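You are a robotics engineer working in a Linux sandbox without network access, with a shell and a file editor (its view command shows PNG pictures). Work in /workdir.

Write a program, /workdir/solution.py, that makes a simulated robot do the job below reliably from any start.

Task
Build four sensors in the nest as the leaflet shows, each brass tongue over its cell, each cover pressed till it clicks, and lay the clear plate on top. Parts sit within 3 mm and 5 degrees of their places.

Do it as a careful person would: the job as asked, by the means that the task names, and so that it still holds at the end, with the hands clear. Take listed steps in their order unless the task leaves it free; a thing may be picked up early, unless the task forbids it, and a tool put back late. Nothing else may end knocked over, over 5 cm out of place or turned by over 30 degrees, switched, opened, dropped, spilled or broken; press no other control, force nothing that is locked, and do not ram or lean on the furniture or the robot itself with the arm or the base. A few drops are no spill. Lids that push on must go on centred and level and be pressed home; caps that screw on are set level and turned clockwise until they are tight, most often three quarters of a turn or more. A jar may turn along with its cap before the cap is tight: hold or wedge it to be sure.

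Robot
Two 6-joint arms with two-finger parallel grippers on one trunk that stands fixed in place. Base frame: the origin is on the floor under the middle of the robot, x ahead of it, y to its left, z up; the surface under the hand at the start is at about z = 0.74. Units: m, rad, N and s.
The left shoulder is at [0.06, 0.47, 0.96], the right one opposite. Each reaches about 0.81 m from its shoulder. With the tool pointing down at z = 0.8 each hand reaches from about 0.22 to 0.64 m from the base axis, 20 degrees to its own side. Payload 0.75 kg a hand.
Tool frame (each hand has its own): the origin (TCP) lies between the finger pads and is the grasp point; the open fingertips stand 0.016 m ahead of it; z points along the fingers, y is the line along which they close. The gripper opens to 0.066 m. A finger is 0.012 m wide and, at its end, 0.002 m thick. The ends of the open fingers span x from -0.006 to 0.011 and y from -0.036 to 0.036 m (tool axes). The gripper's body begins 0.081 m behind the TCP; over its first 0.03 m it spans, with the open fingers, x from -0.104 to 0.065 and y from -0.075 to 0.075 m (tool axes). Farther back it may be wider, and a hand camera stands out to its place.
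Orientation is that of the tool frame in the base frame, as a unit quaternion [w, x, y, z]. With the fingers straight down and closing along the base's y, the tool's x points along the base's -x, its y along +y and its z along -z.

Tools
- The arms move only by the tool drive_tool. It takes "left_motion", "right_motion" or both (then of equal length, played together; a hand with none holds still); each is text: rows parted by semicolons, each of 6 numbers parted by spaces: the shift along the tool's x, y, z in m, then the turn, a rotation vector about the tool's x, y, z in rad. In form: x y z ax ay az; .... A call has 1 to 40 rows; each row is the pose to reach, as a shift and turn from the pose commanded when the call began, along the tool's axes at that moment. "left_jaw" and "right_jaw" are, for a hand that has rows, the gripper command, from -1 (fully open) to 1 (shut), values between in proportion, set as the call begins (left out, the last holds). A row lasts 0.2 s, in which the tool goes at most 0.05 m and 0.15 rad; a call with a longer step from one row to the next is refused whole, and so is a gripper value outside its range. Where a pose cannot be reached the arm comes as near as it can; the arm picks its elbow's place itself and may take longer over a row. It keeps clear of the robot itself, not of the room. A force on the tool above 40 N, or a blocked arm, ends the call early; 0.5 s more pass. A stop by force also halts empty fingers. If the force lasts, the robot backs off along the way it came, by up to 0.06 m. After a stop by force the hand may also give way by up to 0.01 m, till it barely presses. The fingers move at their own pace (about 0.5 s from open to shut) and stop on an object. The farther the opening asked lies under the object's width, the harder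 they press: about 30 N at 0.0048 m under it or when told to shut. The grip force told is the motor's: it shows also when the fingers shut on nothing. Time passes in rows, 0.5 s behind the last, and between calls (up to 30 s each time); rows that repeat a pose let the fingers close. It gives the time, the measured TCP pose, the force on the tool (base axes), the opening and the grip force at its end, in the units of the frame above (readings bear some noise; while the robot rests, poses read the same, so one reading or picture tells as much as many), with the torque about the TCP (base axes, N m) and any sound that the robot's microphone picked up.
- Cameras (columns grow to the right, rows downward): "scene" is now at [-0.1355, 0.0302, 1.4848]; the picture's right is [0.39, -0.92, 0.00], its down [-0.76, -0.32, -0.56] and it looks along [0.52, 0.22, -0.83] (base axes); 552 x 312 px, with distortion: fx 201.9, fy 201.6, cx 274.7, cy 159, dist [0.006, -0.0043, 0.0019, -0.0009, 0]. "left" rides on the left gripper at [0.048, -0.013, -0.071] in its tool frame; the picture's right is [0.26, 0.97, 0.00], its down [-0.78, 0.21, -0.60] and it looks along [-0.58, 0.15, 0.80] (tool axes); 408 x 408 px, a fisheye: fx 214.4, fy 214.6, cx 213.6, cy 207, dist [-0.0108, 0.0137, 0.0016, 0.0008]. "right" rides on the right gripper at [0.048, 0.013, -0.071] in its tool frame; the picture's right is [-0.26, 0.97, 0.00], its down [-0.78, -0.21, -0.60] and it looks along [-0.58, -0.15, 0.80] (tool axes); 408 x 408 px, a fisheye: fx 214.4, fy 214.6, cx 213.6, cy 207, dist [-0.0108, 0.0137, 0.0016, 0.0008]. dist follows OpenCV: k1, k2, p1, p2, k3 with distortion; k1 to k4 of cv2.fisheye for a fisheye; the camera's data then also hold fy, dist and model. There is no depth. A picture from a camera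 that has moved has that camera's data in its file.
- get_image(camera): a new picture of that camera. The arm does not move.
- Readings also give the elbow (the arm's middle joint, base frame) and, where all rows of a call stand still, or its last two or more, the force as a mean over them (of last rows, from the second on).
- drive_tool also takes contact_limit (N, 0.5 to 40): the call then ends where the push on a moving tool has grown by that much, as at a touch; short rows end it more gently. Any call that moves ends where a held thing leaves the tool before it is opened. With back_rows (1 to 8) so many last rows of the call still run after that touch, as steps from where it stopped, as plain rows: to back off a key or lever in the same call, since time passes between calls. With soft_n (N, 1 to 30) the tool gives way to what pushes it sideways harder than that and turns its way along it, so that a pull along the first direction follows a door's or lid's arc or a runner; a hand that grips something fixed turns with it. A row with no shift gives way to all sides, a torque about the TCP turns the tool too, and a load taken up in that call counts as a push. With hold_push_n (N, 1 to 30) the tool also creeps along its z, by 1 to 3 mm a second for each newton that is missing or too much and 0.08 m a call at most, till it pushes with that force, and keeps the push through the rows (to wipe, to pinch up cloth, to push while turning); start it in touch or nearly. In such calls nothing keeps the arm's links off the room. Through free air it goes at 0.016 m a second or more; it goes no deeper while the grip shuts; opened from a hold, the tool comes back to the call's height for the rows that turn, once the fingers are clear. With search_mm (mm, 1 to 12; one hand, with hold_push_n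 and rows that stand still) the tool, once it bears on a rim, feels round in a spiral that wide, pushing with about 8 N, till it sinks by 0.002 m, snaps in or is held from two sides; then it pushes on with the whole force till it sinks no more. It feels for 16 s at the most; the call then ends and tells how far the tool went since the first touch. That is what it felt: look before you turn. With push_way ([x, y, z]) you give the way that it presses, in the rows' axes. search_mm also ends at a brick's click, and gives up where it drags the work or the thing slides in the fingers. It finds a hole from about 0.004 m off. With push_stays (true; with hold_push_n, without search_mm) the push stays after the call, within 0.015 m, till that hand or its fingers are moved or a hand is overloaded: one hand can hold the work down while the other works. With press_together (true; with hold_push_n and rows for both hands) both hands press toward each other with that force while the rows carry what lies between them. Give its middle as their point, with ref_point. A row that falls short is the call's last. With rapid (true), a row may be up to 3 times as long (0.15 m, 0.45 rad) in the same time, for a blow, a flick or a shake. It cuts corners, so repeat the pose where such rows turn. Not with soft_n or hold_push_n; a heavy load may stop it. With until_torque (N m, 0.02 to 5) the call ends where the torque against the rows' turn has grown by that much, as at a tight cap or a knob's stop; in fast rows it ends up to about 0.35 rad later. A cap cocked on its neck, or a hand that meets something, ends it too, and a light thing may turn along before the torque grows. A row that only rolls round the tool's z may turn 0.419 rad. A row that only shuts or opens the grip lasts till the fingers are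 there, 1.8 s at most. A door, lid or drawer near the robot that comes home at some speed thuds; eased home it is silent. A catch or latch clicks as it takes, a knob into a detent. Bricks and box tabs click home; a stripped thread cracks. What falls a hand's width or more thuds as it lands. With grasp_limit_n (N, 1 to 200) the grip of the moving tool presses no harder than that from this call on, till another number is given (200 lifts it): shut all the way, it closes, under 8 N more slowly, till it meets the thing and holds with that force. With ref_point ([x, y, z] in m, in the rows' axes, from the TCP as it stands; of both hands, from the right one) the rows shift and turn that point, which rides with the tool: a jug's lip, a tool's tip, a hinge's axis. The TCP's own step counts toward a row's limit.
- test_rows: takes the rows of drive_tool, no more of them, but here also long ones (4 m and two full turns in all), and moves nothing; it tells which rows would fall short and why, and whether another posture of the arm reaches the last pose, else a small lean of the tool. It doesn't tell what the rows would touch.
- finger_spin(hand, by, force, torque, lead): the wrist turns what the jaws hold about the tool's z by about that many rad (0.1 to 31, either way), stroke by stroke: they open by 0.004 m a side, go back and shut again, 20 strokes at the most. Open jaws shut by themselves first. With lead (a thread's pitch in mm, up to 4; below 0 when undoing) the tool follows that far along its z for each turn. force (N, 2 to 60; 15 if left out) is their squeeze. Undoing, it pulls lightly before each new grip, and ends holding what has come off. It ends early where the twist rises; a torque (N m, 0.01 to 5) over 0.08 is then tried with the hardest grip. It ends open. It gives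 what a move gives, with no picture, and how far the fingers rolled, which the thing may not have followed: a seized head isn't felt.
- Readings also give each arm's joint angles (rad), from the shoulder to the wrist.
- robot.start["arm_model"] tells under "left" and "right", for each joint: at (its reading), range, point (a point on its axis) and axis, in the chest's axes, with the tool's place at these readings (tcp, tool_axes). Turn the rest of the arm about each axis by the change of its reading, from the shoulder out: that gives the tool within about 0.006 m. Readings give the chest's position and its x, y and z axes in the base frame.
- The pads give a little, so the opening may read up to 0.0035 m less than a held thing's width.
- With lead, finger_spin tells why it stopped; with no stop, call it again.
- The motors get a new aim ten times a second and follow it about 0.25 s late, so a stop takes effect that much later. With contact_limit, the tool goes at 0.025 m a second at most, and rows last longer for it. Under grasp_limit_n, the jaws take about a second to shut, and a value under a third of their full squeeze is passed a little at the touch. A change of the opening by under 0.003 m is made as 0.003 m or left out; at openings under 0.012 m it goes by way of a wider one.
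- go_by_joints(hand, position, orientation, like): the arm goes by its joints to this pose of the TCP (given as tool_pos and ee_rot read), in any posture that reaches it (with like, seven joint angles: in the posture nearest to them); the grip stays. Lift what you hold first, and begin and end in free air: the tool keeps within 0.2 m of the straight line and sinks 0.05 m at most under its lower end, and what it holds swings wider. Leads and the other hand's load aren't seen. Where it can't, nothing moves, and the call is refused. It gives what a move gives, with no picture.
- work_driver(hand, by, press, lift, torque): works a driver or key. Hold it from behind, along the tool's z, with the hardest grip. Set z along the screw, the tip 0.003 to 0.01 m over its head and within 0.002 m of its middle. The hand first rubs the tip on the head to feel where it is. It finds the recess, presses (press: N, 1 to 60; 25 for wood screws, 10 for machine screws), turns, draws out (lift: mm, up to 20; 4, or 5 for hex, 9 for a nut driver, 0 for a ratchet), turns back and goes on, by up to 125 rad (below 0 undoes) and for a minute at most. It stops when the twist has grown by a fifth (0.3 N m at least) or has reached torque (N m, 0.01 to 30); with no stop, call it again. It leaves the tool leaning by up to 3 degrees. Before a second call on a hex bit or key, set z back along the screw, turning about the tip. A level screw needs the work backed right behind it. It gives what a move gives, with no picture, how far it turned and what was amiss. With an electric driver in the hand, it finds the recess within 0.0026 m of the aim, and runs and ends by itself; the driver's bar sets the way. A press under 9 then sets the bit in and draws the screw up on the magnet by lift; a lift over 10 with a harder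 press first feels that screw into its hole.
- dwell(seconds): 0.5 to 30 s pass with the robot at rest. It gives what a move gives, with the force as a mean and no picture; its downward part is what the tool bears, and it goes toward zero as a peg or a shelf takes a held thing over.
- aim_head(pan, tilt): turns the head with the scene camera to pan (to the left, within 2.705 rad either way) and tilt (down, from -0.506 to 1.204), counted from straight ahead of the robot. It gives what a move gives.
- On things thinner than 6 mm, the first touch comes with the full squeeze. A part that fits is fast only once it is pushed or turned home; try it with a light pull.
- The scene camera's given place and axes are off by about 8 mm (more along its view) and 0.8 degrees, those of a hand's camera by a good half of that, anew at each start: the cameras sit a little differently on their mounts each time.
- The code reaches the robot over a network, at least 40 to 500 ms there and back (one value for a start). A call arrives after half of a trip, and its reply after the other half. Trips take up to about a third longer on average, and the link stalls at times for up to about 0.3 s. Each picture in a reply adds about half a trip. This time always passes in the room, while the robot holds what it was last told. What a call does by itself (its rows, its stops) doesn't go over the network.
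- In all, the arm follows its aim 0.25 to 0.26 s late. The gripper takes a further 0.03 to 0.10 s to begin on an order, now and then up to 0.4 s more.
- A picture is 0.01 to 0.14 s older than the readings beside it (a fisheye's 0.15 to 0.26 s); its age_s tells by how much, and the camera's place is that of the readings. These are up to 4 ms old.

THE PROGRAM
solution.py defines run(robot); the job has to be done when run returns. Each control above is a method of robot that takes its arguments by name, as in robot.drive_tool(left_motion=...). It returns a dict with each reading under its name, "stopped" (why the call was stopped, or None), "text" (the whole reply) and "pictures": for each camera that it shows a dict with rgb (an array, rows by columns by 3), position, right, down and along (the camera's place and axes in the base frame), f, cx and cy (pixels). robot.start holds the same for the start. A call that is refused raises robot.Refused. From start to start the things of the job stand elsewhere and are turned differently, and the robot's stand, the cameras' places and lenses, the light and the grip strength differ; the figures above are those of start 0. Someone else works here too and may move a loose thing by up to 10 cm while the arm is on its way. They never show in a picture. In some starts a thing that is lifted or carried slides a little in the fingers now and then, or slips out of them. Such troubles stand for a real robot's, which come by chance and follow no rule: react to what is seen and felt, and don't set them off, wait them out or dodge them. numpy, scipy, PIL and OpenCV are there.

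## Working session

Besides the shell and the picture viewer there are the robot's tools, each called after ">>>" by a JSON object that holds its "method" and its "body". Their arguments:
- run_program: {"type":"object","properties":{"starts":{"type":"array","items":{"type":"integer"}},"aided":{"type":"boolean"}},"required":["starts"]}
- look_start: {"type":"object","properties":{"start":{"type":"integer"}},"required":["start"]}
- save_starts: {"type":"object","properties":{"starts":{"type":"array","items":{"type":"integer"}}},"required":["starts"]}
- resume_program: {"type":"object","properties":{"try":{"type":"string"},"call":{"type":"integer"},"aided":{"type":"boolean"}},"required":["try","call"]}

Start 0 reads:
clock: 0.0
left_tool_pos: [0.4008, 0.1151, 0.9599]
left_ee_rot: [-0.009, 0.002, 1.0, 0.009]
left_ft_force: [-0.1, -0.1, -0.2]
left_wrist_torque: [-0.02, -0.01, 0.0]
left_finger_gap: 0.0659
left_gripper_force: 0.0
left_joint angles: [0.806, 0.513, 0.0, 1.168, 0.002, 1.487, 0.801]
left_elbow: [0.198, 0.3271, 1.1919]
right_tool_pos: [0.3411, -0.2423, 1.0462]
right_ee_rot: [-0.008, -0.001, 1.0, -0.007]
right_ft_force: [0.2, -1.3, -0.2]
right_wrist_torque: [0.03, -0.01, 0.01]
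right_finger_gap: 0.0659
right_gripper_force: 0.1
right_joint angles: [0.682, 0.021, 0.0, 1.592, 0.0, 1.55, 0.681]
right_elbow: [0.111, -0.4278, 1.2589]
chest position: [-0.0002, -0.0001, 0.96]
chest axes: [[1.0, 0.0004, 0.0], [-0.0004, 1.0, 0.0], [0.0, 0.0, 1.0]]
head pan, tilt: [0.4, 0.976]
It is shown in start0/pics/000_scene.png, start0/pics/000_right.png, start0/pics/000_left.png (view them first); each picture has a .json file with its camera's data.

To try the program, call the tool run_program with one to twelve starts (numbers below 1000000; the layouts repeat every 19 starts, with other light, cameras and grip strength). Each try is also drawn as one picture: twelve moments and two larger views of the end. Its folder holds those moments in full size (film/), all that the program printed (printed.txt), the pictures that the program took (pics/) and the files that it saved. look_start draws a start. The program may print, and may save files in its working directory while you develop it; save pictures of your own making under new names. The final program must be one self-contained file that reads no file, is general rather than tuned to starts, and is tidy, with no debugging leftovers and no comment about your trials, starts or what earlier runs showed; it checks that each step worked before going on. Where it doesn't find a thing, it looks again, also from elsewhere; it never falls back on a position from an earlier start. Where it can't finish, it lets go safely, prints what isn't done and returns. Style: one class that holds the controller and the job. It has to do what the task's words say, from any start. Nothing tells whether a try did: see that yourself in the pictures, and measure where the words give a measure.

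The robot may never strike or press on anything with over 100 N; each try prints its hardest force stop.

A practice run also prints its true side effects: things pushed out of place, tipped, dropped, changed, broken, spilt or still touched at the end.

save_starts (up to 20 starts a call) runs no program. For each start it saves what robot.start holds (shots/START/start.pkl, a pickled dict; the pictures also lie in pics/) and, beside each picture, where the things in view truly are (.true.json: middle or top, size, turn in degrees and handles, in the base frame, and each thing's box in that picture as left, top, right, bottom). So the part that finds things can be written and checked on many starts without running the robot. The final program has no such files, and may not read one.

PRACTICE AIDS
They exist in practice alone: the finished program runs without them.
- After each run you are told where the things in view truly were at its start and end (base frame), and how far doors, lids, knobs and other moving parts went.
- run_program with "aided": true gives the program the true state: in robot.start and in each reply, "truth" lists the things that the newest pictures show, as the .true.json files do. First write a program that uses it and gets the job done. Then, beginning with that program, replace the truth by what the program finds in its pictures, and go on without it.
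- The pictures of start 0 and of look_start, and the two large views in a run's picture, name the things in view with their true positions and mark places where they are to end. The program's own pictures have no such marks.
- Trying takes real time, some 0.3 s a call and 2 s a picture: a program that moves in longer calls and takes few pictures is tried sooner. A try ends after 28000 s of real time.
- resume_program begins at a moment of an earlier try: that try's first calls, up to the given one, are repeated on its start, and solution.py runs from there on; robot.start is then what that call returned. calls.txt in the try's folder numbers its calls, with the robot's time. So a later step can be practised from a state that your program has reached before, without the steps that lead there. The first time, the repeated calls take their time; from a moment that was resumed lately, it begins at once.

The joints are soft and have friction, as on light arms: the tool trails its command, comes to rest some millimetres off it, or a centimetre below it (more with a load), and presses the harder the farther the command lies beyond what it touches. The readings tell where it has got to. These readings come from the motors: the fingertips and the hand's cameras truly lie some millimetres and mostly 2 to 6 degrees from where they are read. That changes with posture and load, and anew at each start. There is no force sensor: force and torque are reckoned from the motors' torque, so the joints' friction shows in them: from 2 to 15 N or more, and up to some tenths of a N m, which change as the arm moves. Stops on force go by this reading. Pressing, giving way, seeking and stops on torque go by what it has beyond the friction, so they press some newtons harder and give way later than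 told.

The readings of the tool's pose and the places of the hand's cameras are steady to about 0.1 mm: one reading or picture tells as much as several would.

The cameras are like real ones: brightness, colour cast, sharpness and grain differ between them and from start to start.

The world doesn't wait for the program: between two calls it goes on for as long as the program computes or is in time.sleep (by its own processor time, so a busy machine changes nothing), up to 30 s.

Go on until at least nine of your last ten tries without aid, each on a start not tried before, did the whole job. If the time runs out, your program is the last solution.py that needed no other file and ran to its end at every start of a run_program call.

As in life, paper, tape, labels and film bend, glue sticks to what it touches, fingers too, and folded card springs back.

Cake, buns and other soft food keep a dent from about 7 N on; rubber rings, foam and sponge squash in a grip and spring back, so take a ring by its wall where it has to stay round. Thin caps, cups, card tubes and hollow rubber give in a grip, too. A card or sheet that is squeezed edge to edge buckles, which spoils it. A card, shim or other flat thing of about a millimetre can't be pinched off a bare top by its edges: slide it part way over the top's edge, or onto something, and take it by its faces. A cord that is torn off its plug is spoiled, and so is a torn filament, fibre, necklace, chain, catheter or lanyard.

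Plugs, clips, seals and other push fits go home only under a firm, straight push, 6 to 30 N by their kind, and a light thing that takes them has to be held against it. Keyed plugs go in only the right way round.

```bash
cd /workdir; ls -laR . | head -50; cat start0/pics/*.json; nproc; free -g; python3 -c "import numpy, scipy, cv2, sys; print(numpy.__version__, scipy.__version__, cv2.__version__, sys.version)"; pip list 2>/dev/null
```

```text
.:
total 16
drwxr-xr-x  4 agent agent 4096 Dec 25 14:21 .
drwxr-xr-x 22 root  root  4096 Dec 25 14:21 ..
drwxr-xr-x  2 agent agent 4096 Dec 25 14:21 pics
drwxr-xr-x  3 agent agent 4096 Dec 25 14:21 start0

./pics:
total 8
drwxr-xr-x 2 agent agent 4096 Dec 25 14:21 .
drwxr-xr-x 4 agent agent 4096 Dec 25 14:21 ..

./start0:
total 12
drwxr-xr-x 3 agent agent 4096 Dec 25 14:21 .
drwxr-xr-x 4 agent agent 4096 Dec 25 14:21 ..
drwxr-xr-x 2 agent agent 4096 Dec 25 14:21 pics

./start0/pics:
total 760
drwxr-xr-x 2 agent agent   4096 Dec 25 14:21 .
drwxr-xr-x 3 agent agent   4096 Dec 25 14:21 ..
-rw-r--r-- 1 agent agent    272 Jan  1  1970 000_left.json
-rw-r--r-- 1 agent agent 233361 Jan  1  1970 000_left.png
-rw-r--r-- 1 agent agent    277 Jan  1  1970 000_right.json
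-rw-r--r-- 1 agent agent 249297 Jan  1  1970 000_right.png
-rw-r--r-- 1 agent agent    277 Jan  1  1970 000_scene.json
-rw-r--r-- 1 agent agent 273915 Jan  1  1970 000_scene.png
{"position": [0.3536, 0.1004, 1.0316], "right": [-0.2526, 0.9674, 0.0206], "down": [0.786, 0.1927, 0.5875], "along": [0.5643, 0.1645, -0.809], "f": 214.4, "cx": 213.6, "cy": 207.0, "fy": 214.6, "dist": [-0.0108, 0.0137, 0.0016, 0.0008], "model": "fisheye", "age_s": 0.226}{"position": [0.2942, -0.2286, 1.1169], "right": [0.2538, 0.9671, -0.0165], "down": [0.7846, -0.1959, 0.5882], "along": [0.5656, -0.1622, -0.8085], "f": 214.4, "cx": 213.6, "cy": 207.0, "fy": 214.6, "dist": [-0.0108, 0.0137, 0.0016, 0.0008], "model": "fisheye", "age_s": 0.228}{"position": [-0.1355, 0.0302, 1.4848], "right": [0.3902, -0.9207, 0.0], "down": [-0.7627, -0.3233, -0.5602], "along": [0.5157, 0.2186, -0.8284], "f": 201.9, "cx": 274.7, "cy": 159.0, "fy": 201.6, "dist": [0.006, -0.0043, 0.0019, -0.0009, 0], "model": "radial", "age_s": 0.024}2
               total        used        free      shared  buff/cache   available
Mem:               3           0           3           0           0           3
Swap:              0           0           0
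2.3.5 1.16.1 4.12.0 3.13.15 (main, Aug  5 2026, 12:25:43) [GCC 15.3.0]
```

View /workdir/start0/pics/000_scene.png

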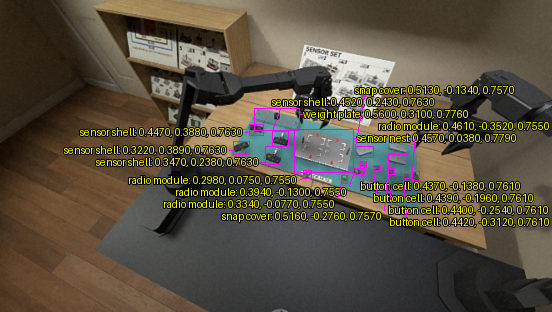

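View /workdir/start0/pics/000_left.png

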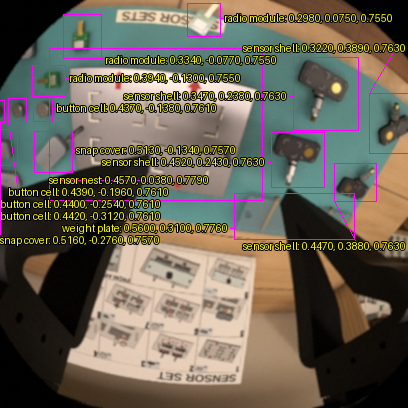

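View /workdir/start0/pics/000_right.png

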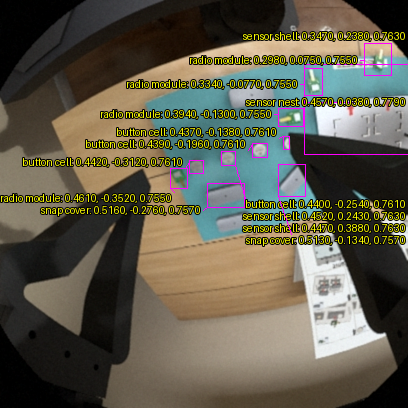

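>>> {"method": "save_starts", "body": {"starts": [0,1,2,3,4,5,6,7,8,9,10,11,12,13,14,15,16,17,18]}}

```text
shots/0: start.pkl, pics/000_scene.true.json, pics/000_right.true.json, pics/000_left.true.json
shots/1: start.pkl, pics/000_scene.true.json, pics/000_right.true.json, pics/000_left.true.json
shots/2: start.pkl, pics/000_scene.true.json, pics/000_right.true.json, pics/000_left.true.json
shots/3: start.pkl, pics/000_scene.true.json, pics/000_right.true.json, pics/000_left.true.json
shots/4: start.pkl, pics/000_scene.true.json, pics/000_right.true.json, pics/000_left.true.json
shots/5: start.pkl, pics/000_scene.true.json, pics/000_right.true.json, pics/000_left.true.json
shots/6: start.pkl, pics/000_scene.true.json, pics/000_right.true.json, pics/000_left.true.json
shots/7: start.pkl, pics/000_scene.true.json, pics/000_right.true.json, pics/000_left.true.json
shots/8: start.pkl, pics/000_scene.true.json, pics/000_right.true.json, pics/000_left.true.json
shots/9: start.pkl, pics/000_scene.true.json, pics/000_right.true.json, pics/000_left.true.json
shots/10: start.pkl, pics/000_scene.true.json, pics/000_right.true.json, pics/000_left.true.json
shots/11: start.pkl, pics/000_scene.true.json, pics/000_right.true.json, pics/000_left.true.json
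shots/12: start.pkl, pics/000_scene.true.json, pics/000_right.true.json, pics/000_left.true.json
shots/13: start.pkl, pics/000_scene.true.json, pics/000_right.true.json, pics/000_left.true.json
shots/14: start.pkl, pics/000_scene.true.json, pics/000_right.true.json, pics/000_left.true.json
shots/15: start.pkl, pics/000_scene.true.json, pics/000_right.true.json, pics/000_left.true.json
shots/16: start.pkl, pics/000_scene.true.json, pics/000_right.true.json, pics/000_left.true.json
shots/17: start.pkl, pics/000_scene.true.json, pics/000_right.true.json, pics/000_left.true.json
shots/18: start.pkl, pics/000_scene.true.json, pics/000_right.true.json, pics/000_left.true.json
```

>>> {"method": "look_start", "body": {"start": 1}}

```text
clock: 0.0
left_tool_pos: [0.3501, 0.0414, 0.9606]
left_ee_rot: [-0.007, 0.003, 1.0, 0.011]
left_ft_force: [-0.8, -0.2, -0.9]
left_wrist_torque: [-0.06, -0.04, -0.01]
left_finger_gap: 0.0661
left_gripper_force: 0.2
left_joint angles: [0.976, 0.618, 0.0, 0.984, 0.0, 1.564, 0.97]
left_elbow: [0.185, 0.2862, 1.17]
right_tool_pos: [0.4026, -0.2824, 0.9894]
right_ee_rot: [-0.009, -0.001, 1.0, -0.006]
right_ft_force: [-0.5, 0.0, 0.0]
right_wrist_torque: [-0.01, 0.05, -0.03]
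right_finger_gap: 0.0661
right_gripper_force: 0.0
right_joint angles: [0.503, 0.14, 0.0, 1.632, -0.002, 1.391, 0.499]
right_elbow: [0.148, -0.422, 1.2487]
chest position: [0.0, -0.0, 0.9601]
chest axes: [[1.0, 0.0, 0.0], [0.0, 1.0, 0.0], [0.0, 0.0, 1.0]]
head pan, tilt: [-0.134, 1.084]
pictures: runs/002_start1/pics/000_scene.png, runs/002_start1/pics/000_right.png, runs/002_start1/pics/000_left.png
```

```bash
cd /workdir; ls shots/0 shots/0/pics; cat shots/0/pics/000_scene.true.json; echo; python3 -c "
import pickle
d=pickle.load(open('shots/0/start.pkl','rb'))
for k,v in d.items():
    if k=='pictures':
        for c,p in v.items():
            print(c,{a:(b if a!='rgb' else b.shape) for a,b in p.items()})
    else: print(k,repr(v))
"
```

```text
shots/0:
pics
start.pkl

shots/0/pics:
000_left.json
000_left.png
000_left.true.json
000_right.json
000_right.png
000_right.true.json
000_scene.json
000_scene.png
000_scene.true.json
{"time_s": 0.0, "things": [{"name": "sensor nest", "centre": [0.457, 0.038, 0.779], "size": [0.24, 0.17, 0.056], "yaw": -88.0, "tilt": 0, "foot_top_z": [0.751, 0.807], "box": [294, 129, 353, 172]}, {"name": "sensor shell", "centre": [0.347, 0.238, 0.763], "size": [0.072, 0.075, 0.024], "yaw": -92.0, "tilt": 0, "foot_top_z": [0.751, 0.775], "box": [265, 146, 281, 164]}, {"name": "button cell", "centre": [0.437, -0.138, 0.761], "size": [0.024, 0.024, 0.005], "yaw": -88.0, "tilt": 0, "foot_top_z": [0.759, 0.764], "box": [360, 161, 366, 166]}, {"name": "radio module", "centre": [0.394, -0.13, 0.755], "size": [0.041, 0.023, 0.008], "yaw": 93.0, "tilt": 0, "foot_top_z": [0.751, 0.759], "box": [353, 168, 364, 174]}, {"name": "sensor shell", "centre": [0.322, 0.389, 0.763], "size": [0.072, 0.075, 0.024], "yaw": 139.0, "tilt": 0, "foot_top_z": [0.751, 0.775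], "box": [233, 141, 249, 154]}, {"name": "button cell", "centre": [0.439, -0.196, 0.761], "size": [0.024, 0.024, 0.005], "yaw": -88.0, "tilt": 0, "foot_top_z": [0.759, 0.764], "box": [373, 165, 380, 170]}, {"name": "radio module", "centre": [0.298, 0.075, 0.755], "size": [0.041, 0.023, 0.008], "yaw": -21.0, "tilt": 0, "foot_top_z": [0.751, 0.759], "box": [303, 170, 311, 178]}, {"name": "sensor shell", "centre": [0.452, 0.243, 0.763], "size": [0.072, 0.075, 0.024], "yaw": -86.0, "tilt": 0, "foot_top_z": [0.751, 0.775], "box": [272, 131, 288, 146]}, {"name": "button cell", "centre": [0.44, -0.254, 0.761], "size": [0.024, 0.024, 0.005], "yaw": -88.0, "tilt": 0, "foot_top_z": [0.759, 0.764], "box": [388, 168, 394, 174]}, {"name": "radio module", "centre": [0.334, -0.077, 0.755], "size": [0.041, 0.023, 0.008], "yaw": 4.0, "tilt": 0, "foot_top_z": [0.751, 0.759], "box": [341, 175, 347, 183]}, {"name": "sensor shell", "centre": [0.447, 0.388, 0.763], "size": [0.072, 0.075, 0.024], "yaw": 90.0, "tilt": 0, "foot_top_z": [0.751, 0.775], "box": [249, 124, 263, 135]}, {"name": "button cell", "centre": [0.442, -0.312, 0.761], "size": [0.024, 0.024, 0.005], "yaw": -88.0, "tilt": 0, "foot_top_z": [0.759, 0.764], "box": [403, 173, 409, 178]}, {"name": "radio module", "centre": [0.461, -0.352, 0.755], "size": [0.041, 0.023, 0.008], "yaw": -172.0, "tilt": 0, "foot_top_z": [0.751, 0.759], "box": [412, 171, 419, 180]}, {"name": "weight plate", "centre": [0.56, 0.31, 0.776], "size": [0.228, 0.08, 0.034], "yaw": -88.0, "tilt": 0, "foot_top_z": [0.759, 0.793], "box": [254, 108, 299, 130]}, {"name": "snap cover", "centre": [0.513, -0.134, 0.757], "size": [0.072, 0.034, 0.012], "yaw": -48.0, "tilt": 0, "foot_top_z": [0.751, 0.763], "box": [355, 146, 373, 157]}, {"name": "snap cover", "centre":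 [0.516, -0.276, 0.757], "size": [0.072, 0.034, 0.012], "yaw": -88.0, "tilt": 0, "foot_top_z": [0.751, 0.763], "box": [388, 154, 407, 165]}]}
stopped None
text 'clock: 0.0\nleft_tool_pos: [0.4008, 0.1151, 0.9599]\nleft_ee_rot: [-0.009, 0.002, 1.0, 0.009]\nleft_ft_force: [-0.1, -0.1, -0.2]\nleft_wrist_torque: [-0.02, -0.01, 0.0]\nleft_finger_gap: 0.0659\nleft_gripper_force: 0.0\nleft_joint angles: [0.806, 0.513, 0.0, 1.168, 0.002, 1.487, 0.801]\nleft_elbow: [0.198, 0.3271, 1.1919]\nright_tool_pos: [0.3411, -0.2423, 1.0462]\nright_ee_rot: [-0.008, -0.001, 1.0, -0.007]\nright_ft_force: [0.2, -1.3, -0.2]\nright_wrist_torque: [0.03, -0.01, 0.01]\nright_finger_gap: 0.0659\nright_gripper_force: 0.1\nright_joint angles: [0.682, 0.021, 0.0, 1.592, 0.0, 1.55, 0.681]\nright_elbow: [0.111, -0.4278, 1.2589]\nchest position: [-0.0002, -0.0001, 0.96]\nchest axes: [[1.0, 0.0004, 0.0], [-0.0004, 1.0, 0.0], [0.0, 0.0, 1.0]]\nhead pan, tilt: [0.4, 0.976]'
clock 0.0
left_tool_pos [0.4008, 0.1151, 0.9599]
left_ee_rot [-0.009, 0.002, 1.0, 0.009]
left_ft_force [-0.1, -0.1, -0.2]
left_wrist_torque [-0.02, -0.01, 0.0]
left_finger_gap 0.0659
left_gripper_force 0.0
left_joint angles [0.806, 0.513, 0.0, 1.168, 0.002, 1.487, 0.801]
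left_elbow [0.198, 0.3271, 1.1919]
right_tool_pos [0.3411, -0.2423, 1.0462]
right_ee_rot [-0.008, -0.001, 1.0, -0.007]
right_ft_force [0.2, -1.3, -0.2]
right_wrist_torque [0.03, -0.01, 0.01]
right_finger_gap 0.0659
right_gripper_force 0.1
right_joint angles [0.682, 0.021, 0.0, 1.592, 0.0, 1.55, 0.681]
right_elbow [0.111, -0.4278, 1.2589]
chest position [-0.0002, -0.0001, 0.96]
chest axes [[1.0, 0.0004, 0.0], [-0.0004, 1.0, 0.0], [0.0, 0.0, 1.0]]
head pan, tilt [0.4, 0.976]
scene {'position': array([-0.1355,  0.0302,  1.4848]), 'right': array([ 0.3902, -0.9207,  0.    ]), 'down': array([-0.7627, -0.3233, -0.5602]), 'along': array([ 0.5157,  0.2186, -0.8284]), 'f': 201.9, 'cx': 274.7, 'cy': 159.0, 'fy': 201.6, 'dist': array([ 0.006 , -0.0043,  0.0019, -0.0009,  0.    ]), 'model': 'radial', 'age_s': 0.024, 'rgb': (312, 552, 3)}
right {'position': array([ 0.2942, -0.2286,  1.1169]), 'right': array([ 0.2538,  0.9671, -0.0165]), 'down': array([ 0.7846, -0.1959,  0.5882]), 'along': array([ 0.5656, -0.1622, -0.8085]), 'f': 214.4, 'cx': 213.6, 'cy': 207.0, 'fy': 214.6, 'dist': array([-0.0108,  0.0137,  0.0016,  0.0008]), 'model': 'fisheye', 'age_s': 0.228, 'rgb': (408, 408, 3)}
left {'position': array([0.3536, 0.1004, 1.0316]), 'right': array([-0.2526,  0.9674,  0.0206]), 'down': array([0.786 , 0.1927, 0.5875]), 'along': array([ 0.5643,  0.1645, -0.809 ]), 'f': 214.4, 'cx': 213.6, 'cy': 207.0, 'fy': 214.6, 'dist': array([-0.0108,  0.0137,  0.0016,  0.0008]), 'model': 'fisheye', 'age_s': 0.226, 'rgb': (408, 408, 3)}
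arm_model {'left': {'at': [0.80582, 0.51243, 0.0, 1.16745, 0.00087, 1.48632, 0.80023], 'range': [[-3.05433, 3.05433], [-1.81514, 1.22173], [0.0, 0.0], [0.03491, 3.10669], [-3.05433, 3.05433], [-1.8326, 2.19911], [-3.05433, 3.05433]], 'point': [[0.06, 0.47, -0.048], [0.06, 0.47, 0.0], [0.06, 0.47, 0.0], [0.1978, 0.3264, 0.2323], [0.3355, 0.183, 0.2105], [0.4043, 0.1113, 0.1996], [0.4024, 0.1131, 0.0949]], 'axis': [[0.0, 0.0, -1.0], [0.7215, 0.6925, 0.0], [0.0, 0.0, 0.0], [0.7215, 0.6925, 0.0], [-0.6884, 0.7172, 0.1088], [0.7214, 0.6925, -0.0009], [0.0177, -0.0171, 0.9997]], 'slides': [False, False, False, False, False, False, False], 'tcp': [0.4008, 0.1147, 0.0], 'tool_axes': [[-0.9998, 0.0046, 0.017], [0.0049, 0.9998, 0.017], [-0.0169, 0.0171, -0.9997]]}, 'right': {'at': [0.68173, 0.02112, 0.0, 1.59226, -0.00017, 1.54898, 0.67998], 'range': [[-3.05433, 3.05433], [-1.81514, 1.22173], [0.0, 0.0], [0.03491, 3.10669], [-3.05433, 3.05433], [-1.8326, 2.19911], [-3.05433, 3.05433]], 'point': [[0.06, -0.47, -0.0481], [0.06, -0.47, 0.0], [0.06, -0.47, 0.0], [0.1112, -0.4285, 0.2987], [0.2663, -0.3026, 0.2902], [0.3439, -0.2396, 0.2859], [0.3422, -0.241, 0.1812]], 'axis': [[0.0, 0.0, 1.0], [-0.6301, 0.7765, 0.0], [0.0, 0.0, 0.0], [-0.6301, 0.7765, 0.0], [0.7758, 0.6296, -0.0425], [-0.6301, 0.7765, -0.0002], [-0.016, -0.0133, -0.9998]], 'slides': [False, False, False, False, False, False, False], 'tcp': [0.3408, -0.2423, 0.0862], 'tool_axes': [[-0.9999, -0.0009, 0.0152], [-0.0011, 0.9999, -0.0132], [-0.0152, -0.0133, -0.9998]]}}
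```

```bash
cd /workdir; mkdir -p tmp; python3 -c "
from PIL import Image
for c in ['left','right']:
    im=Image.open(f'shots/0/pics/000_{c}.png'); im.resize((1224,1224),Image.LANCZOS).rotate(180).save(f'tmp/s0_{c}.png')
im=Image.open(f'shots/0/pics/000_scene.png'); im.crop((200,30,480,240)).resize((1400,1050),Image.LANCZOS).save(f'tmp/s0_scene.png')
"
```

```text
(no output)
```

View /workdir/tmp/s0_left.png

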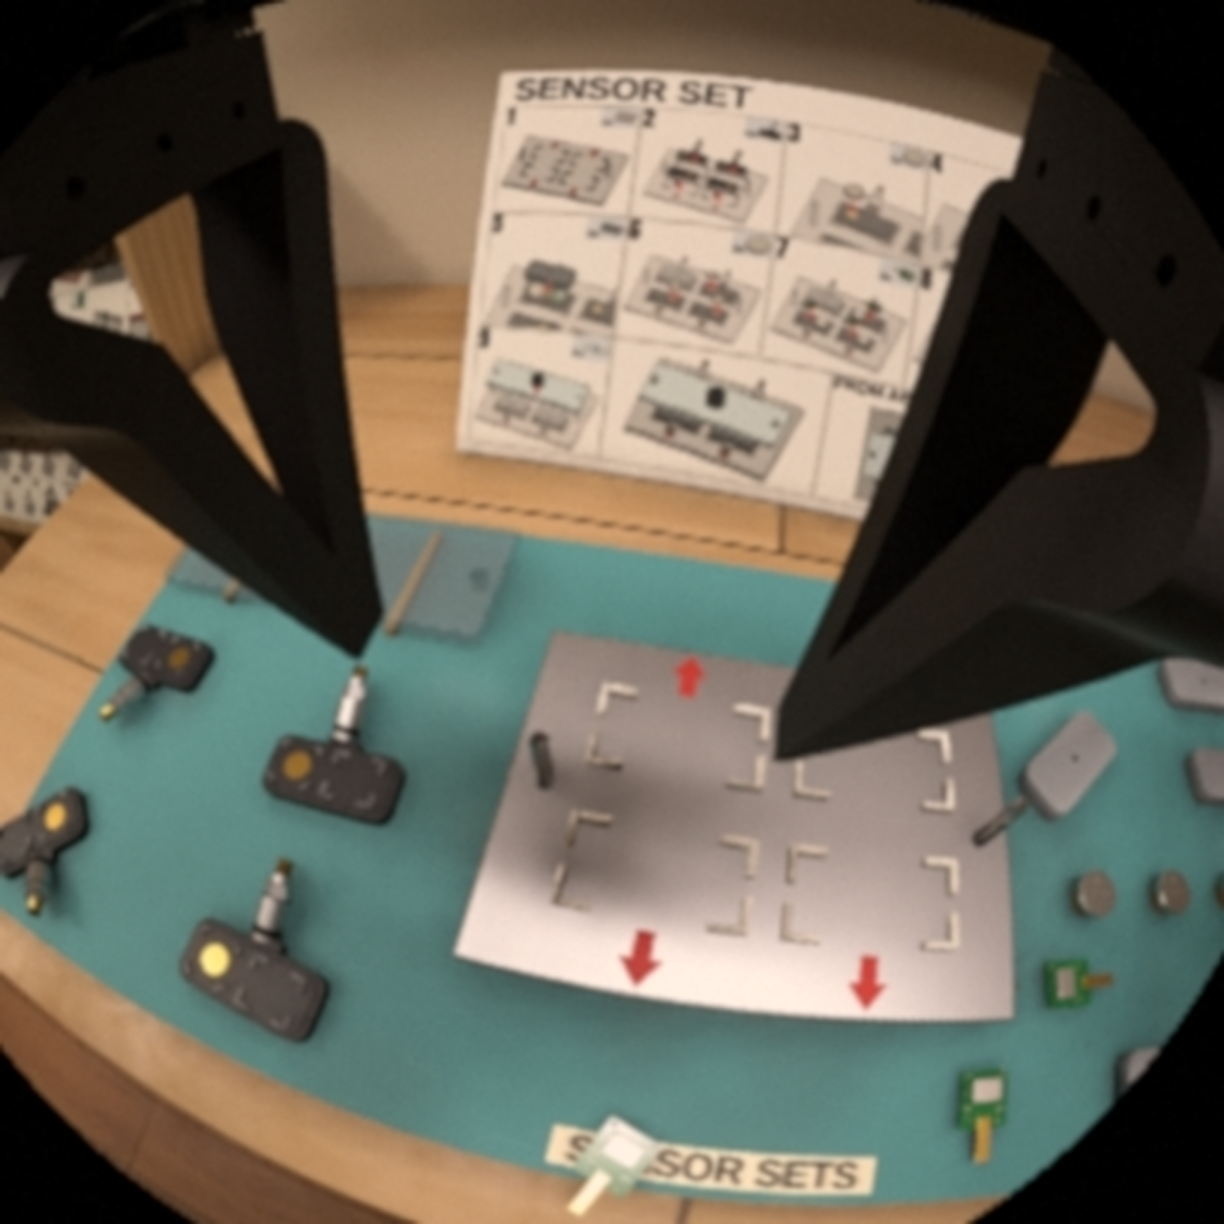

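View /workdir/tmp/s0_scene.png

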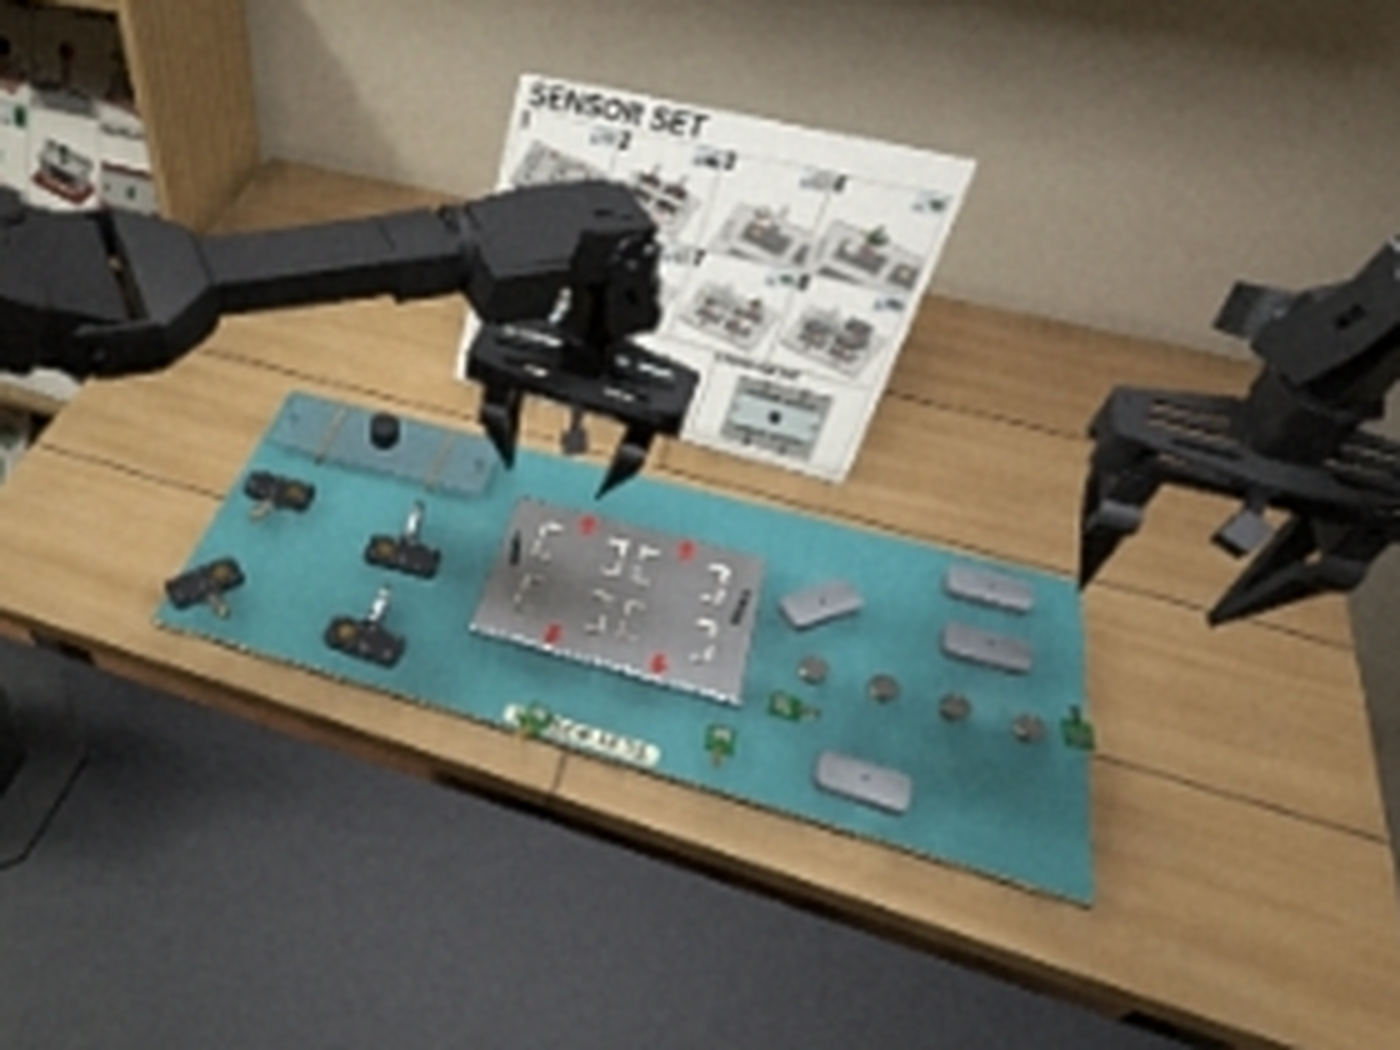

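```bash
cd /workdir; python3 -c "
import json,glob
for s in range(19):
    seen={}
    for c in ['scene','left','right']:
        for t in json.load(open(f'shots/{s}/pics/000_{c}.true.json'))['things']:
            seen[(t['name'],tuple(t['centre']))]=t
    print('---',s)
    by={}
    for (n,c),t in sorted(seen.items()):
        by.setdefault(n,[]).append(t)
    for n,l in by.items():
        print('  ',n,l[0]['size'],l[0]['foot_top_z'],' '.join('(%.3f,%.3f,%d)'%(t['centre'][0],t['centre'][1],t['yaw']) for t in l))
"
python3 -c "
from PIL import Image
W=Image.new('RGB',(552*3,312*4))
for s in range(12):
    W.paste(Image.open(f'/workdir/shots/{s}/pics/000_scene.png'),((s%3)*552,(s//3)*312))
W.save('/workdir/tmp/all.png')
"
```

```text
--- 0
   button cell [0.024, 0.024, 0.005] [0.759, 0.764] (0.437,-0.138,-88) (0.439,-0.196,-88) (0.440,-0.254,-88) (0.442,-0.312,-88)
   radio module [0.041, 0.023, 0.008] [0.751, 0.759] (0.298,0.075,-21) (0.334,-0.077,4) (0.394,-0.130,93) (0.461,-0.352,-172)
   sensor nest [0.24, 0.17, 0.056] [0.751, 0.807] (0.457,0.038,-88)
   sensor shell [0.072, 0.075, 0.024] [0.751, 0.775] (0.322,0.389,139) (0.347,0.238,-92) (0.447,0.388,90) (0.452,0.243,-86)
   snap cover [0.072, 0.034, 0.012] [0.751, 0.763] (0.513,-0.134,-48) (0.516,-0.276,-88)
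   weight plate [0.228, 0.08, 0.034] [0.759, 0.793] (0.560,0.310,-88)
--- 1
   button cell [0.024, 0.024, 0.005] [0.759, 0.764] (0.443,-0.292,-90) (0.444,-0.234,-90) (0.444,-0.176,-90) (0.444,-0.118,-90)
   radio module [0.041, 0.023, 0.008] [0.738, 0.777] (0.303,-0.207,-179) (0.305,0.085,-52) (0.319,-0.275,99) (0.429,-0.376,95)
   sensor nest [0.24, 0.17, 0.056] [0.751, 0.807] (0.471,0.002,175)
   sensor shell [0.072, 0.075, 0.024] [0.751, 0.775] (0.340,0.397,-148) (0.341,0.287,-95) (0.375,0.168,-173) (0.459,0.276,-80)
   snap cover [0.072, 0.034, 0.012] [0.751, 0.763] (0.496,-0.209,-105) (0.521,-0.354,-180)
   weight plate [0.228, 0.08, 0.034] [0.759, 0.793] (0.581,0.327,-90)
--- 2
   button cell [0.024, 0.024, 0.005] [0.759, 0.764] (0.398,-0.365,-90) (0.398,-0.307,-90) (0.398,-0.249,-90) (0.398,-0.191,-90)
   radio module [0.041, 0.023, 0.008] [0.751, 0.759] (0.278,-0.374,152) (0.282,-0.005,93) (0.327,-0.318,-123) (0.369,-0.421,46)
   sensor nest [0.24, 0.17, 0.056] [0.751, 0.807] (0.423,-0.016,-90)
   sensor shell [0.072, 0.075, 0.024] [0.751, 0.775] (0.313,0.193,-104) (0.323,0.336,-108) (0.419,0.179,157) (0.422,0.301,-85)
   snap cover [0.072, 0.034, 0.012] [0.751, 0.763] (0.473,-0.330,-90) (0.473,-0.220,-90)
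   weight plate [0.228, 0.08, 0.034] [0.759, 0.793] (0.532,0.255,-90)
--- 3
   button cell [0.024, 0.024, 0.005] [0.759, 0.764] (0.440,-0.309,-90) (0.440,-0.251,-90) (0.440,-0.193,-90) (0.440,-0.135,-90)
   radio module [0.041, 0.023, 0.008] [0.739, 0.771] (0.298,0.097,138) (0.342,-0.358,-9) (0.469,-0.368,23) (0.542,-0.107,7)
   sensor nest [0.24, 0.17, 0.056] [0.751, 0.807] (0.465,0.040,-90)
   sensor shell [0.072, 0.075, 0.024] [0.751, 0.775] (0.331,0.251,-94) (0.333,0.350,-171) (0.465,0.246,-88) (0.465,0.357,-85)
   snap cover [0.072, 0.034, 0.012] [0.751, 0.763] (0.313,-0.031,176) (0.515,-0.275,-90)
   weight plate [0.228, 0.08, 0.034] [0.759, 0.793] (0.575,0.310,-90)
--- 4
   button cell [0.024, 0.024, 0.005] [0.759, 0.764] (0.439,-0.139,-90) (0.440,-0.255,-90) (0.440,-0.197,-90) (0.441,-0.313,-90)
   radio module [0.041, 0.023, 0.008] [0.751, 0.759] (0.312,-0.275,79) (0.370,-0.271,-169) (0.591,-0.018,-79) (0.612,-0.169,-13)
   sensor nest [0.24, 0.17, 0.056] [0.751, 0.807] (0.463,0.036,-90)
   sensor shell [0.072, 0.075, 0.024] [0.74, 0.796] (0.306,-0.060,-93) (0.318,0.333,-177) (0.447,0.453,69) (0.462,0.242,-88)
   snap cover [0.072, 0.034, 0.012] [0.751, 0.763] (0.515,-0.168,-90) (0.516,-0.278,-90)
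   weight plate [0.228, 0.08, 0.034] [0.759, 0.793] (0.571,0.307,-90)
--- 5
   button cell [0.024, 0.024, 0.005] [0.759, 0.764] (0.441,-0.174,-88) (0.443,-0.232,-88) (0.445,-0.290,-88) (0.448,-0.348,-88)
   radio module [0.041, 0.023, 0.008] [0.751, 0.759] (0.309,-0.224,105) (0.315,-0.336,8) (0.394,-0.338,-164) (0.578,-0.162,-129)
   sensor nest [0.24, 0.17, 0.056] [0.751, 0.807] (0.458,0.002,-88)
   sensor shell [0.072, 0.075, 0.024] [0.751, 0.775] (0.340,0.322,39) (0.346,0.201,-92) (0.450,0.207,-86) (0.457,0.338,-177)
   snap cover [0.072, 0.034, 0.012] [0.751, 0.763] (0.319,-0.031,-122) (0.521,-0.311,-88)
   weight plate [0.228, 0.08, 0.034] [0.759, 0.793] (0.557,0.276,-88)
--- 6
   button cell [0.024, 0.024, 0.005] [0.759, 0.764] (0.490,-0.309,-90) (0.490,-0.251,-90) (0.490,-0.193,-90) (0.490,-0.135,-90)
   radio module [0.041, 0.023, 0.008] [0.751, 0.759] (0.349,-0.316,-38) (0.355,0.130,7) (0.378,-0.209,-115) (0.441,-0.291,31)
   sensor nest [0.24, 0.17, 0.056] [0.751, 0.807] (0.515,0.040,-90)
   sensor shell [0.072, 0.075, 0.024] [0.739, 0.793] (0.376,0.434,-170) (0.396,0.238,-72) (0.515,0.246,-88) (0.515,0.406,-137)
   snap cover [0.072, 0.034, 0.012] [0.751, 0.763] (0.555,-0.134,-54) (0.565,-0.275,-90)
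   weight plate [0.228, 0.08, 0.034] [0.759, 0.793] (0.625,0.310,-90)
--- 7
   button cell [0.024, 0.024, 0.005] [0.759, 0.764] (0.438,-0.306,-91) (0.439,-0.248,-91) (0.439,-0.190,-91) (0.440,-0.132,-91)
   radio module [0.041, 0.023, 0.008] [0.739, 0.76] (0.291,-0.162,-88) (0.298,-0.292,-49) (0.317,-0.226,112) (0.389,-0.336,93)
   sensor nest [0.24, 0.17, 0.056] [0.751, 0.807] (0.445,0.029,14)
   sensor shell [0.072, 0.075, 0.024] [0.751, 0.775] (0.344,0.349,99) (0.364,0.247,-95) (0.467,0.313,-66) (0.474,0.453,63)
   snap cover [0.072, 0.034, 0.012] [0.751, 0.763] (0.510,-0.130,24) (0.514,-0.273,-91)
   weight plate [0.228, 0.08, 0.034] [0.759, 0.793] (0.579,0.312,-91)
--- 8
   button cell [0.024, 0.024, 0.005] [0.759, 0.764] (0.490,-0.359,-90) (0.490,-0.301,-90) (0.490,-0.243,-90) (0.490,-0.185,-90)
   radio module [0.041, 0.023, 0.008] [0.751, 0.759] (0.362,-0.296,155) (0.403,-0.419,32) (0.433,-0.264,-4) (0.647,-0.101,-23)
   sensor nest [0.24, 0.17, 0.056] [0.751, 0.807] (0.515,-0.010,-90)
   sensor shell [0.072, 0.075, 0.024] [0.751, 0.775] (0.410,0.194,-94) (0.420,0.304,7) (0.515,0.196,-88) (0.515,0.307,-85)
   snap cover [0.072, 0.034, 0.012] [0.74, 0.767] (0.505,-0.419,3) (0.544,-0.337,-110)
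   weight plate [0.228, 0.08, 0.034] [0.759, 0.793] (0.625,0.260,-90)
--- 9
   button cell [0.024, 0.024, 0.005] [0.759, 0.764] (0.431,-0.222,-88) (0.433,-0.280,-88) (0.435,-0.338,-88) (0.437,-0.396,-88)
   radio module [0.041, 0.023, 0.008] [0.751, 0.759] (0.301,-0.260,-37) (0.368,-0.419,133) (0.525,-0.230,71) (0.575,-0.170,-146)
   sensor nest [0.24, 0.17, 0.056] [0.751, 0.807] (0.397,-0.091,177)
   sensor shell [0.072, 0.075, 0.024] [0.751, 0.775] (0.335,0.264,-89) (0.342,0.376,12) (0.354,0.106,74) (0.444,0.215,79)
   snap cover [0.072, 0.034, 0.012] [0.751, 0.763] (0.303,-0.351,-86) (0.511,-0.360,-88)
   weight plate [0.228, 0.08, 0.034] [0.759, 0.793] (0.551,0.227,-88)
--- 10
   button cell [0.024, 0.024, 0.005] [0.759, 0.764] (0.490,-0.459,-90) (0.490,-0.401,-90) (0.490,-0.343,-90) (0.490,-0.285,-90)
   radio module [0.041, 0.023, 0.008] [0.751, 0.759] (0.368,-0.056,-60) (0.390,0.016,-134) (0.413,-0.486,-136) (0.636,-0.221,-169)
   sensor nest [0.24, 0.17, 0.056] [0.751, 0.807] (0.515,-0.110,-90)
   sensor shell [0.072, 0.075, 0.024] [0.751, 0.775] (0.410,0.094,-94) (0.410,0.205,-91) (0.513,0.226,33) (0.515,0.096,-88)
   snap cover [0.072, 0.034, 0.012] [0.751, 0.763] (0.565,-0.425,-90) (0.565,-0.315,-90)
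   weight plate [0.228, 0.08, 0.034] [0.759, 0.793] (0.625,0.160,-90)
--- 11
   button cell [0.024, 0.024, 0.005] [0.759, 0.764] (0.436,-0.314,-90) (0.436,-0.256,-90) (0.436,-0.198,-90) (0.436,-0.140,-90)
   radio module [0.041, 0.023, 0.008] [0.751, 0.759] (0.309,-0.257,-79) (0.309,-0.190,-178) (0.362,-0.251,-13) (0.445,-0.367,73)
   sensor nest [0.24, 0.17, 0.056] [0.751, 0.807] (0.445,0.018,-3)
   sensor shell [0.072, 0.075, 0.024] [0.751, 0.775] (0.346,0.196,-107) (0.354,0.350,-91) (0.422,0.441,86) (0.463,0.225,169)
   snap cover [0.072, 0.034, 0.012] [0.751, 0.763] (0.511,-0.279,-90) (0.511,-0.169,-90)
   weight plate [0.228, 0.08, 0.034] [0.759, 0.793] (0.569,0.306,-90)
--- 12
   button cell [0.024, 0.024, 0.005] [0.759, 0.764] (0.440,-0.119,-89) (0.441,-0.177,-89) (0.443,-0.235,-89) (0.444,-0.293,-89)
   radio module [0.041, 0.023, 0.008] [0.751, 0.759] (0.301,0.005,44) (0.323,-0.322,-146) (0.336,-0.225,-92) (0.378,-0.095,129)
   sensor nest [0.24, 0.17, 0.056] [0.751, 0.807] (0.449,0.075,92)
   sensor shell [0.072, 0.075, 0.024] [0.751, 0.775] (0.350,0.369,-90) (0.353,0.258,-93) (0.453,0.387,-176) (0.454,0.280,179)
   snap cover [0.072, 0.034, 0.012] [0.751, 0.763] (0.518,-0.257,-89) (0.521,-0.132,128)
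   weight plate [0.228, 0.08, 0.034] [0.759, 0.793] (0.566,0.329,-89)
--- 13
   button cell [0.024, 0.024, 0.005] [0.759, 0.764] (0.436,-0.412,-90) (0.436,-0.354,-90) (0.436,-0.296,-90) (0.437,-0.470,-90)
   radio module [0.041, 0.023, 0.008] [0.751, 0.759] (0.306,-0.513,-22) (0.330,-0.083,-170) (0.334,-0.379,-92) (0.590,-0.106,-35)
   sensor nest [0.24, 0.17, 0.056] [0.751, 0.807] (0.460,-0.121,-90)
   sensor shell [0.072, 0.075, 0.024] [0.735, 0.783] (0.331,0.295,64) (0.343,0.052,100) (0.445,0.199,89) (0.459,0.085,-88)
   snap cover [0.072, 0.034, 0.012] [0.751, 0.763] (0.511,-0.436,-90) (0.511,-0.326,-90)
   weight plate [0.228, 0.08, 0.034] [0.759, 0.793] (0.568,0.150,-90)
--- 14
   button cell [0.024, 0.024, 0.005] [0.759, 0.764] (0.431,-0.413,-91) (0.432,-0.355,-91) (0.432,-0.297,-91) (0.433,-0.239,-91)
   radio module [0.041, 0.023, 0.008] [0.751, 0.759] (0.294,-0.254,-29) (0.297,-0.309,0) (0.350,-0.166,-91) (0.387,-0.319,-175)
   sensor nest [0.24, 0.17, 0.056] [0.751, 0.807] (0.460,-0.064,-91)
   sensor shell [0.072, 0.075, 0.024] [0.751, 0.775] (0.322,0.024,-95) (0.336,0.194,-70) (0.441,0.137,-14) (0.466,0.299,144)
   snap cover [0.072, 0.034, 0.012] [0.751, 0.763] (0.329,-0.459,8) (0.507,-0.380,-91)
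   weight plate [0.228, 0.08, 0.034] [0.759, 0.793] (0.572,0.205,-91)
--- 15
   button cell [0.024, 0.024, 0.005] [0.759, 0.764] (0.430,-0.386,-91) (0.431,-0.328,-91) (0.432,-0.270,-91) (0.433,-0.212,-91)
   radio module [0.041, 0.023, 0.008] [0.751, 0.759] (0.302,-0.399,11) (0.317,-0.349,-140) (0.343,-0.169,-95) (0.588,-0.225,-96)
   sensor nest [0.24, 0.17, 0.056] [0.751, 0.807] (0.462,-0.037,-91)
   sensor shell [0.072, 0.075, 0.024] [0.751, 0.775] (0.312,0.078,180) (0.362,0.168,-95) (0.479,0.298,-180) (0.483,0.177,-176)
   snap cover [0.072, 0.034, 0.012] [0.751, 0.763] (0.505,-0.353,-91) (0.508,-0.243,-91)
   weight plate [0.228, 0.08, 0.034] [0.759, 0.793] (0.578,0.230,-91)
--- 16
   button cell [0.024, 0.024, 0.005] [0.759, 0.764] (0.433,-0.348,-90) (0.433,-0.290,-90) (0.433,-0.232,-90) (0.434,-0.406,-90)
   radio module [0.041, 0.023, 0.008] [0.751, 0.759] (0.294,-0.385,11) (0.329,-0.257,152) (0.360,-0.428,50) (0.454,-0.465,6)
   sensor nest [0.24, 0.17, 0.056] [0.751, 0.807] (0.457,-0.057,-90)
   sensor shell [0.072, 0.075, 0.024] [0.751, 0.775] (0.321,0.333,97) (0.333,0.133,-28) (0.451,0.287,111) (0.455,0.141,-21)
   snap cover [0.072, 0.034, 0.012] [0.751, 0.763] (0.508,-0.371,-90) (0.508,-0.261,-90)
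   weight plate [0.228, 0.08, 0.034] [0.759, 0.793] (0.565,0.214,-90)
--- 17
   button cell [0.024, 0.024, 0.005] [0.759, 0.764] (0.440,-0.309,-90) (0.440,-0.251,-90) (0.440,-0.193,-90) (0.440,-0.135,-90)
   radio module [0.041, 0.023, 0.008] [0.751, 0.759] (0.315,-0.184,-105) (0.316,-0.363,130) (0.332,-0.068,152) (0.441,0.197,0)
   sensor nest [0.24, 0.17, 0.056] [0.751, 0.807] (0.465,0.040,-90)
   sensor shell [0.072, 0.075, 0.024] [0.751, 0.775] (0.317,0.072,-172) (0.350,0.414,141) (0.360,0.244,-94) (0.465,0.357,-85)
   snap cover [0.072, 0.034, 0.012] [0.751, 0.763] (0.515,-0.275,-90) (0.515,-0.165,-90)
   weight plate [0.228, 0.08, 0.034] [0.759, 0.793] (0.575,0.310,-90)
--- 18
   button cell [0.024, 0.024, 0.005] [0.759, 0.764] (0.440,-0.409,-90) (0.440,-0.351,-90) (0.440,-0.293,-90) (0.440,-0.235,-90)
   radio module [0.041, 0.023, 0.008] [0.751, 0.759] (0.300,-0.114,-21) (0.313,-0.284,88) (0.367,-0.427,-86) (0.532,-0.245,112)
   sensor nest [0.24, 0.17, 0.056] [0.751, 0.807] (0.438,-0.066,95)
   sensor shell [0.072, 0.075, 0.024] [0.751, 0.775] (0.360,0.144,-94) (0.376,0.365,6) (0.460,0.147,75) (0.465,0.257,-85)
   snap cover [0.072, 0.034, 0.012] [0.751, 0.763] (0.515,-0.375,-90) (0.601,-0.169,-94)
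   weight plate [0.228, 0.08, 0.034] [0.759, 0.793] (0.575,0.210,-90)
```

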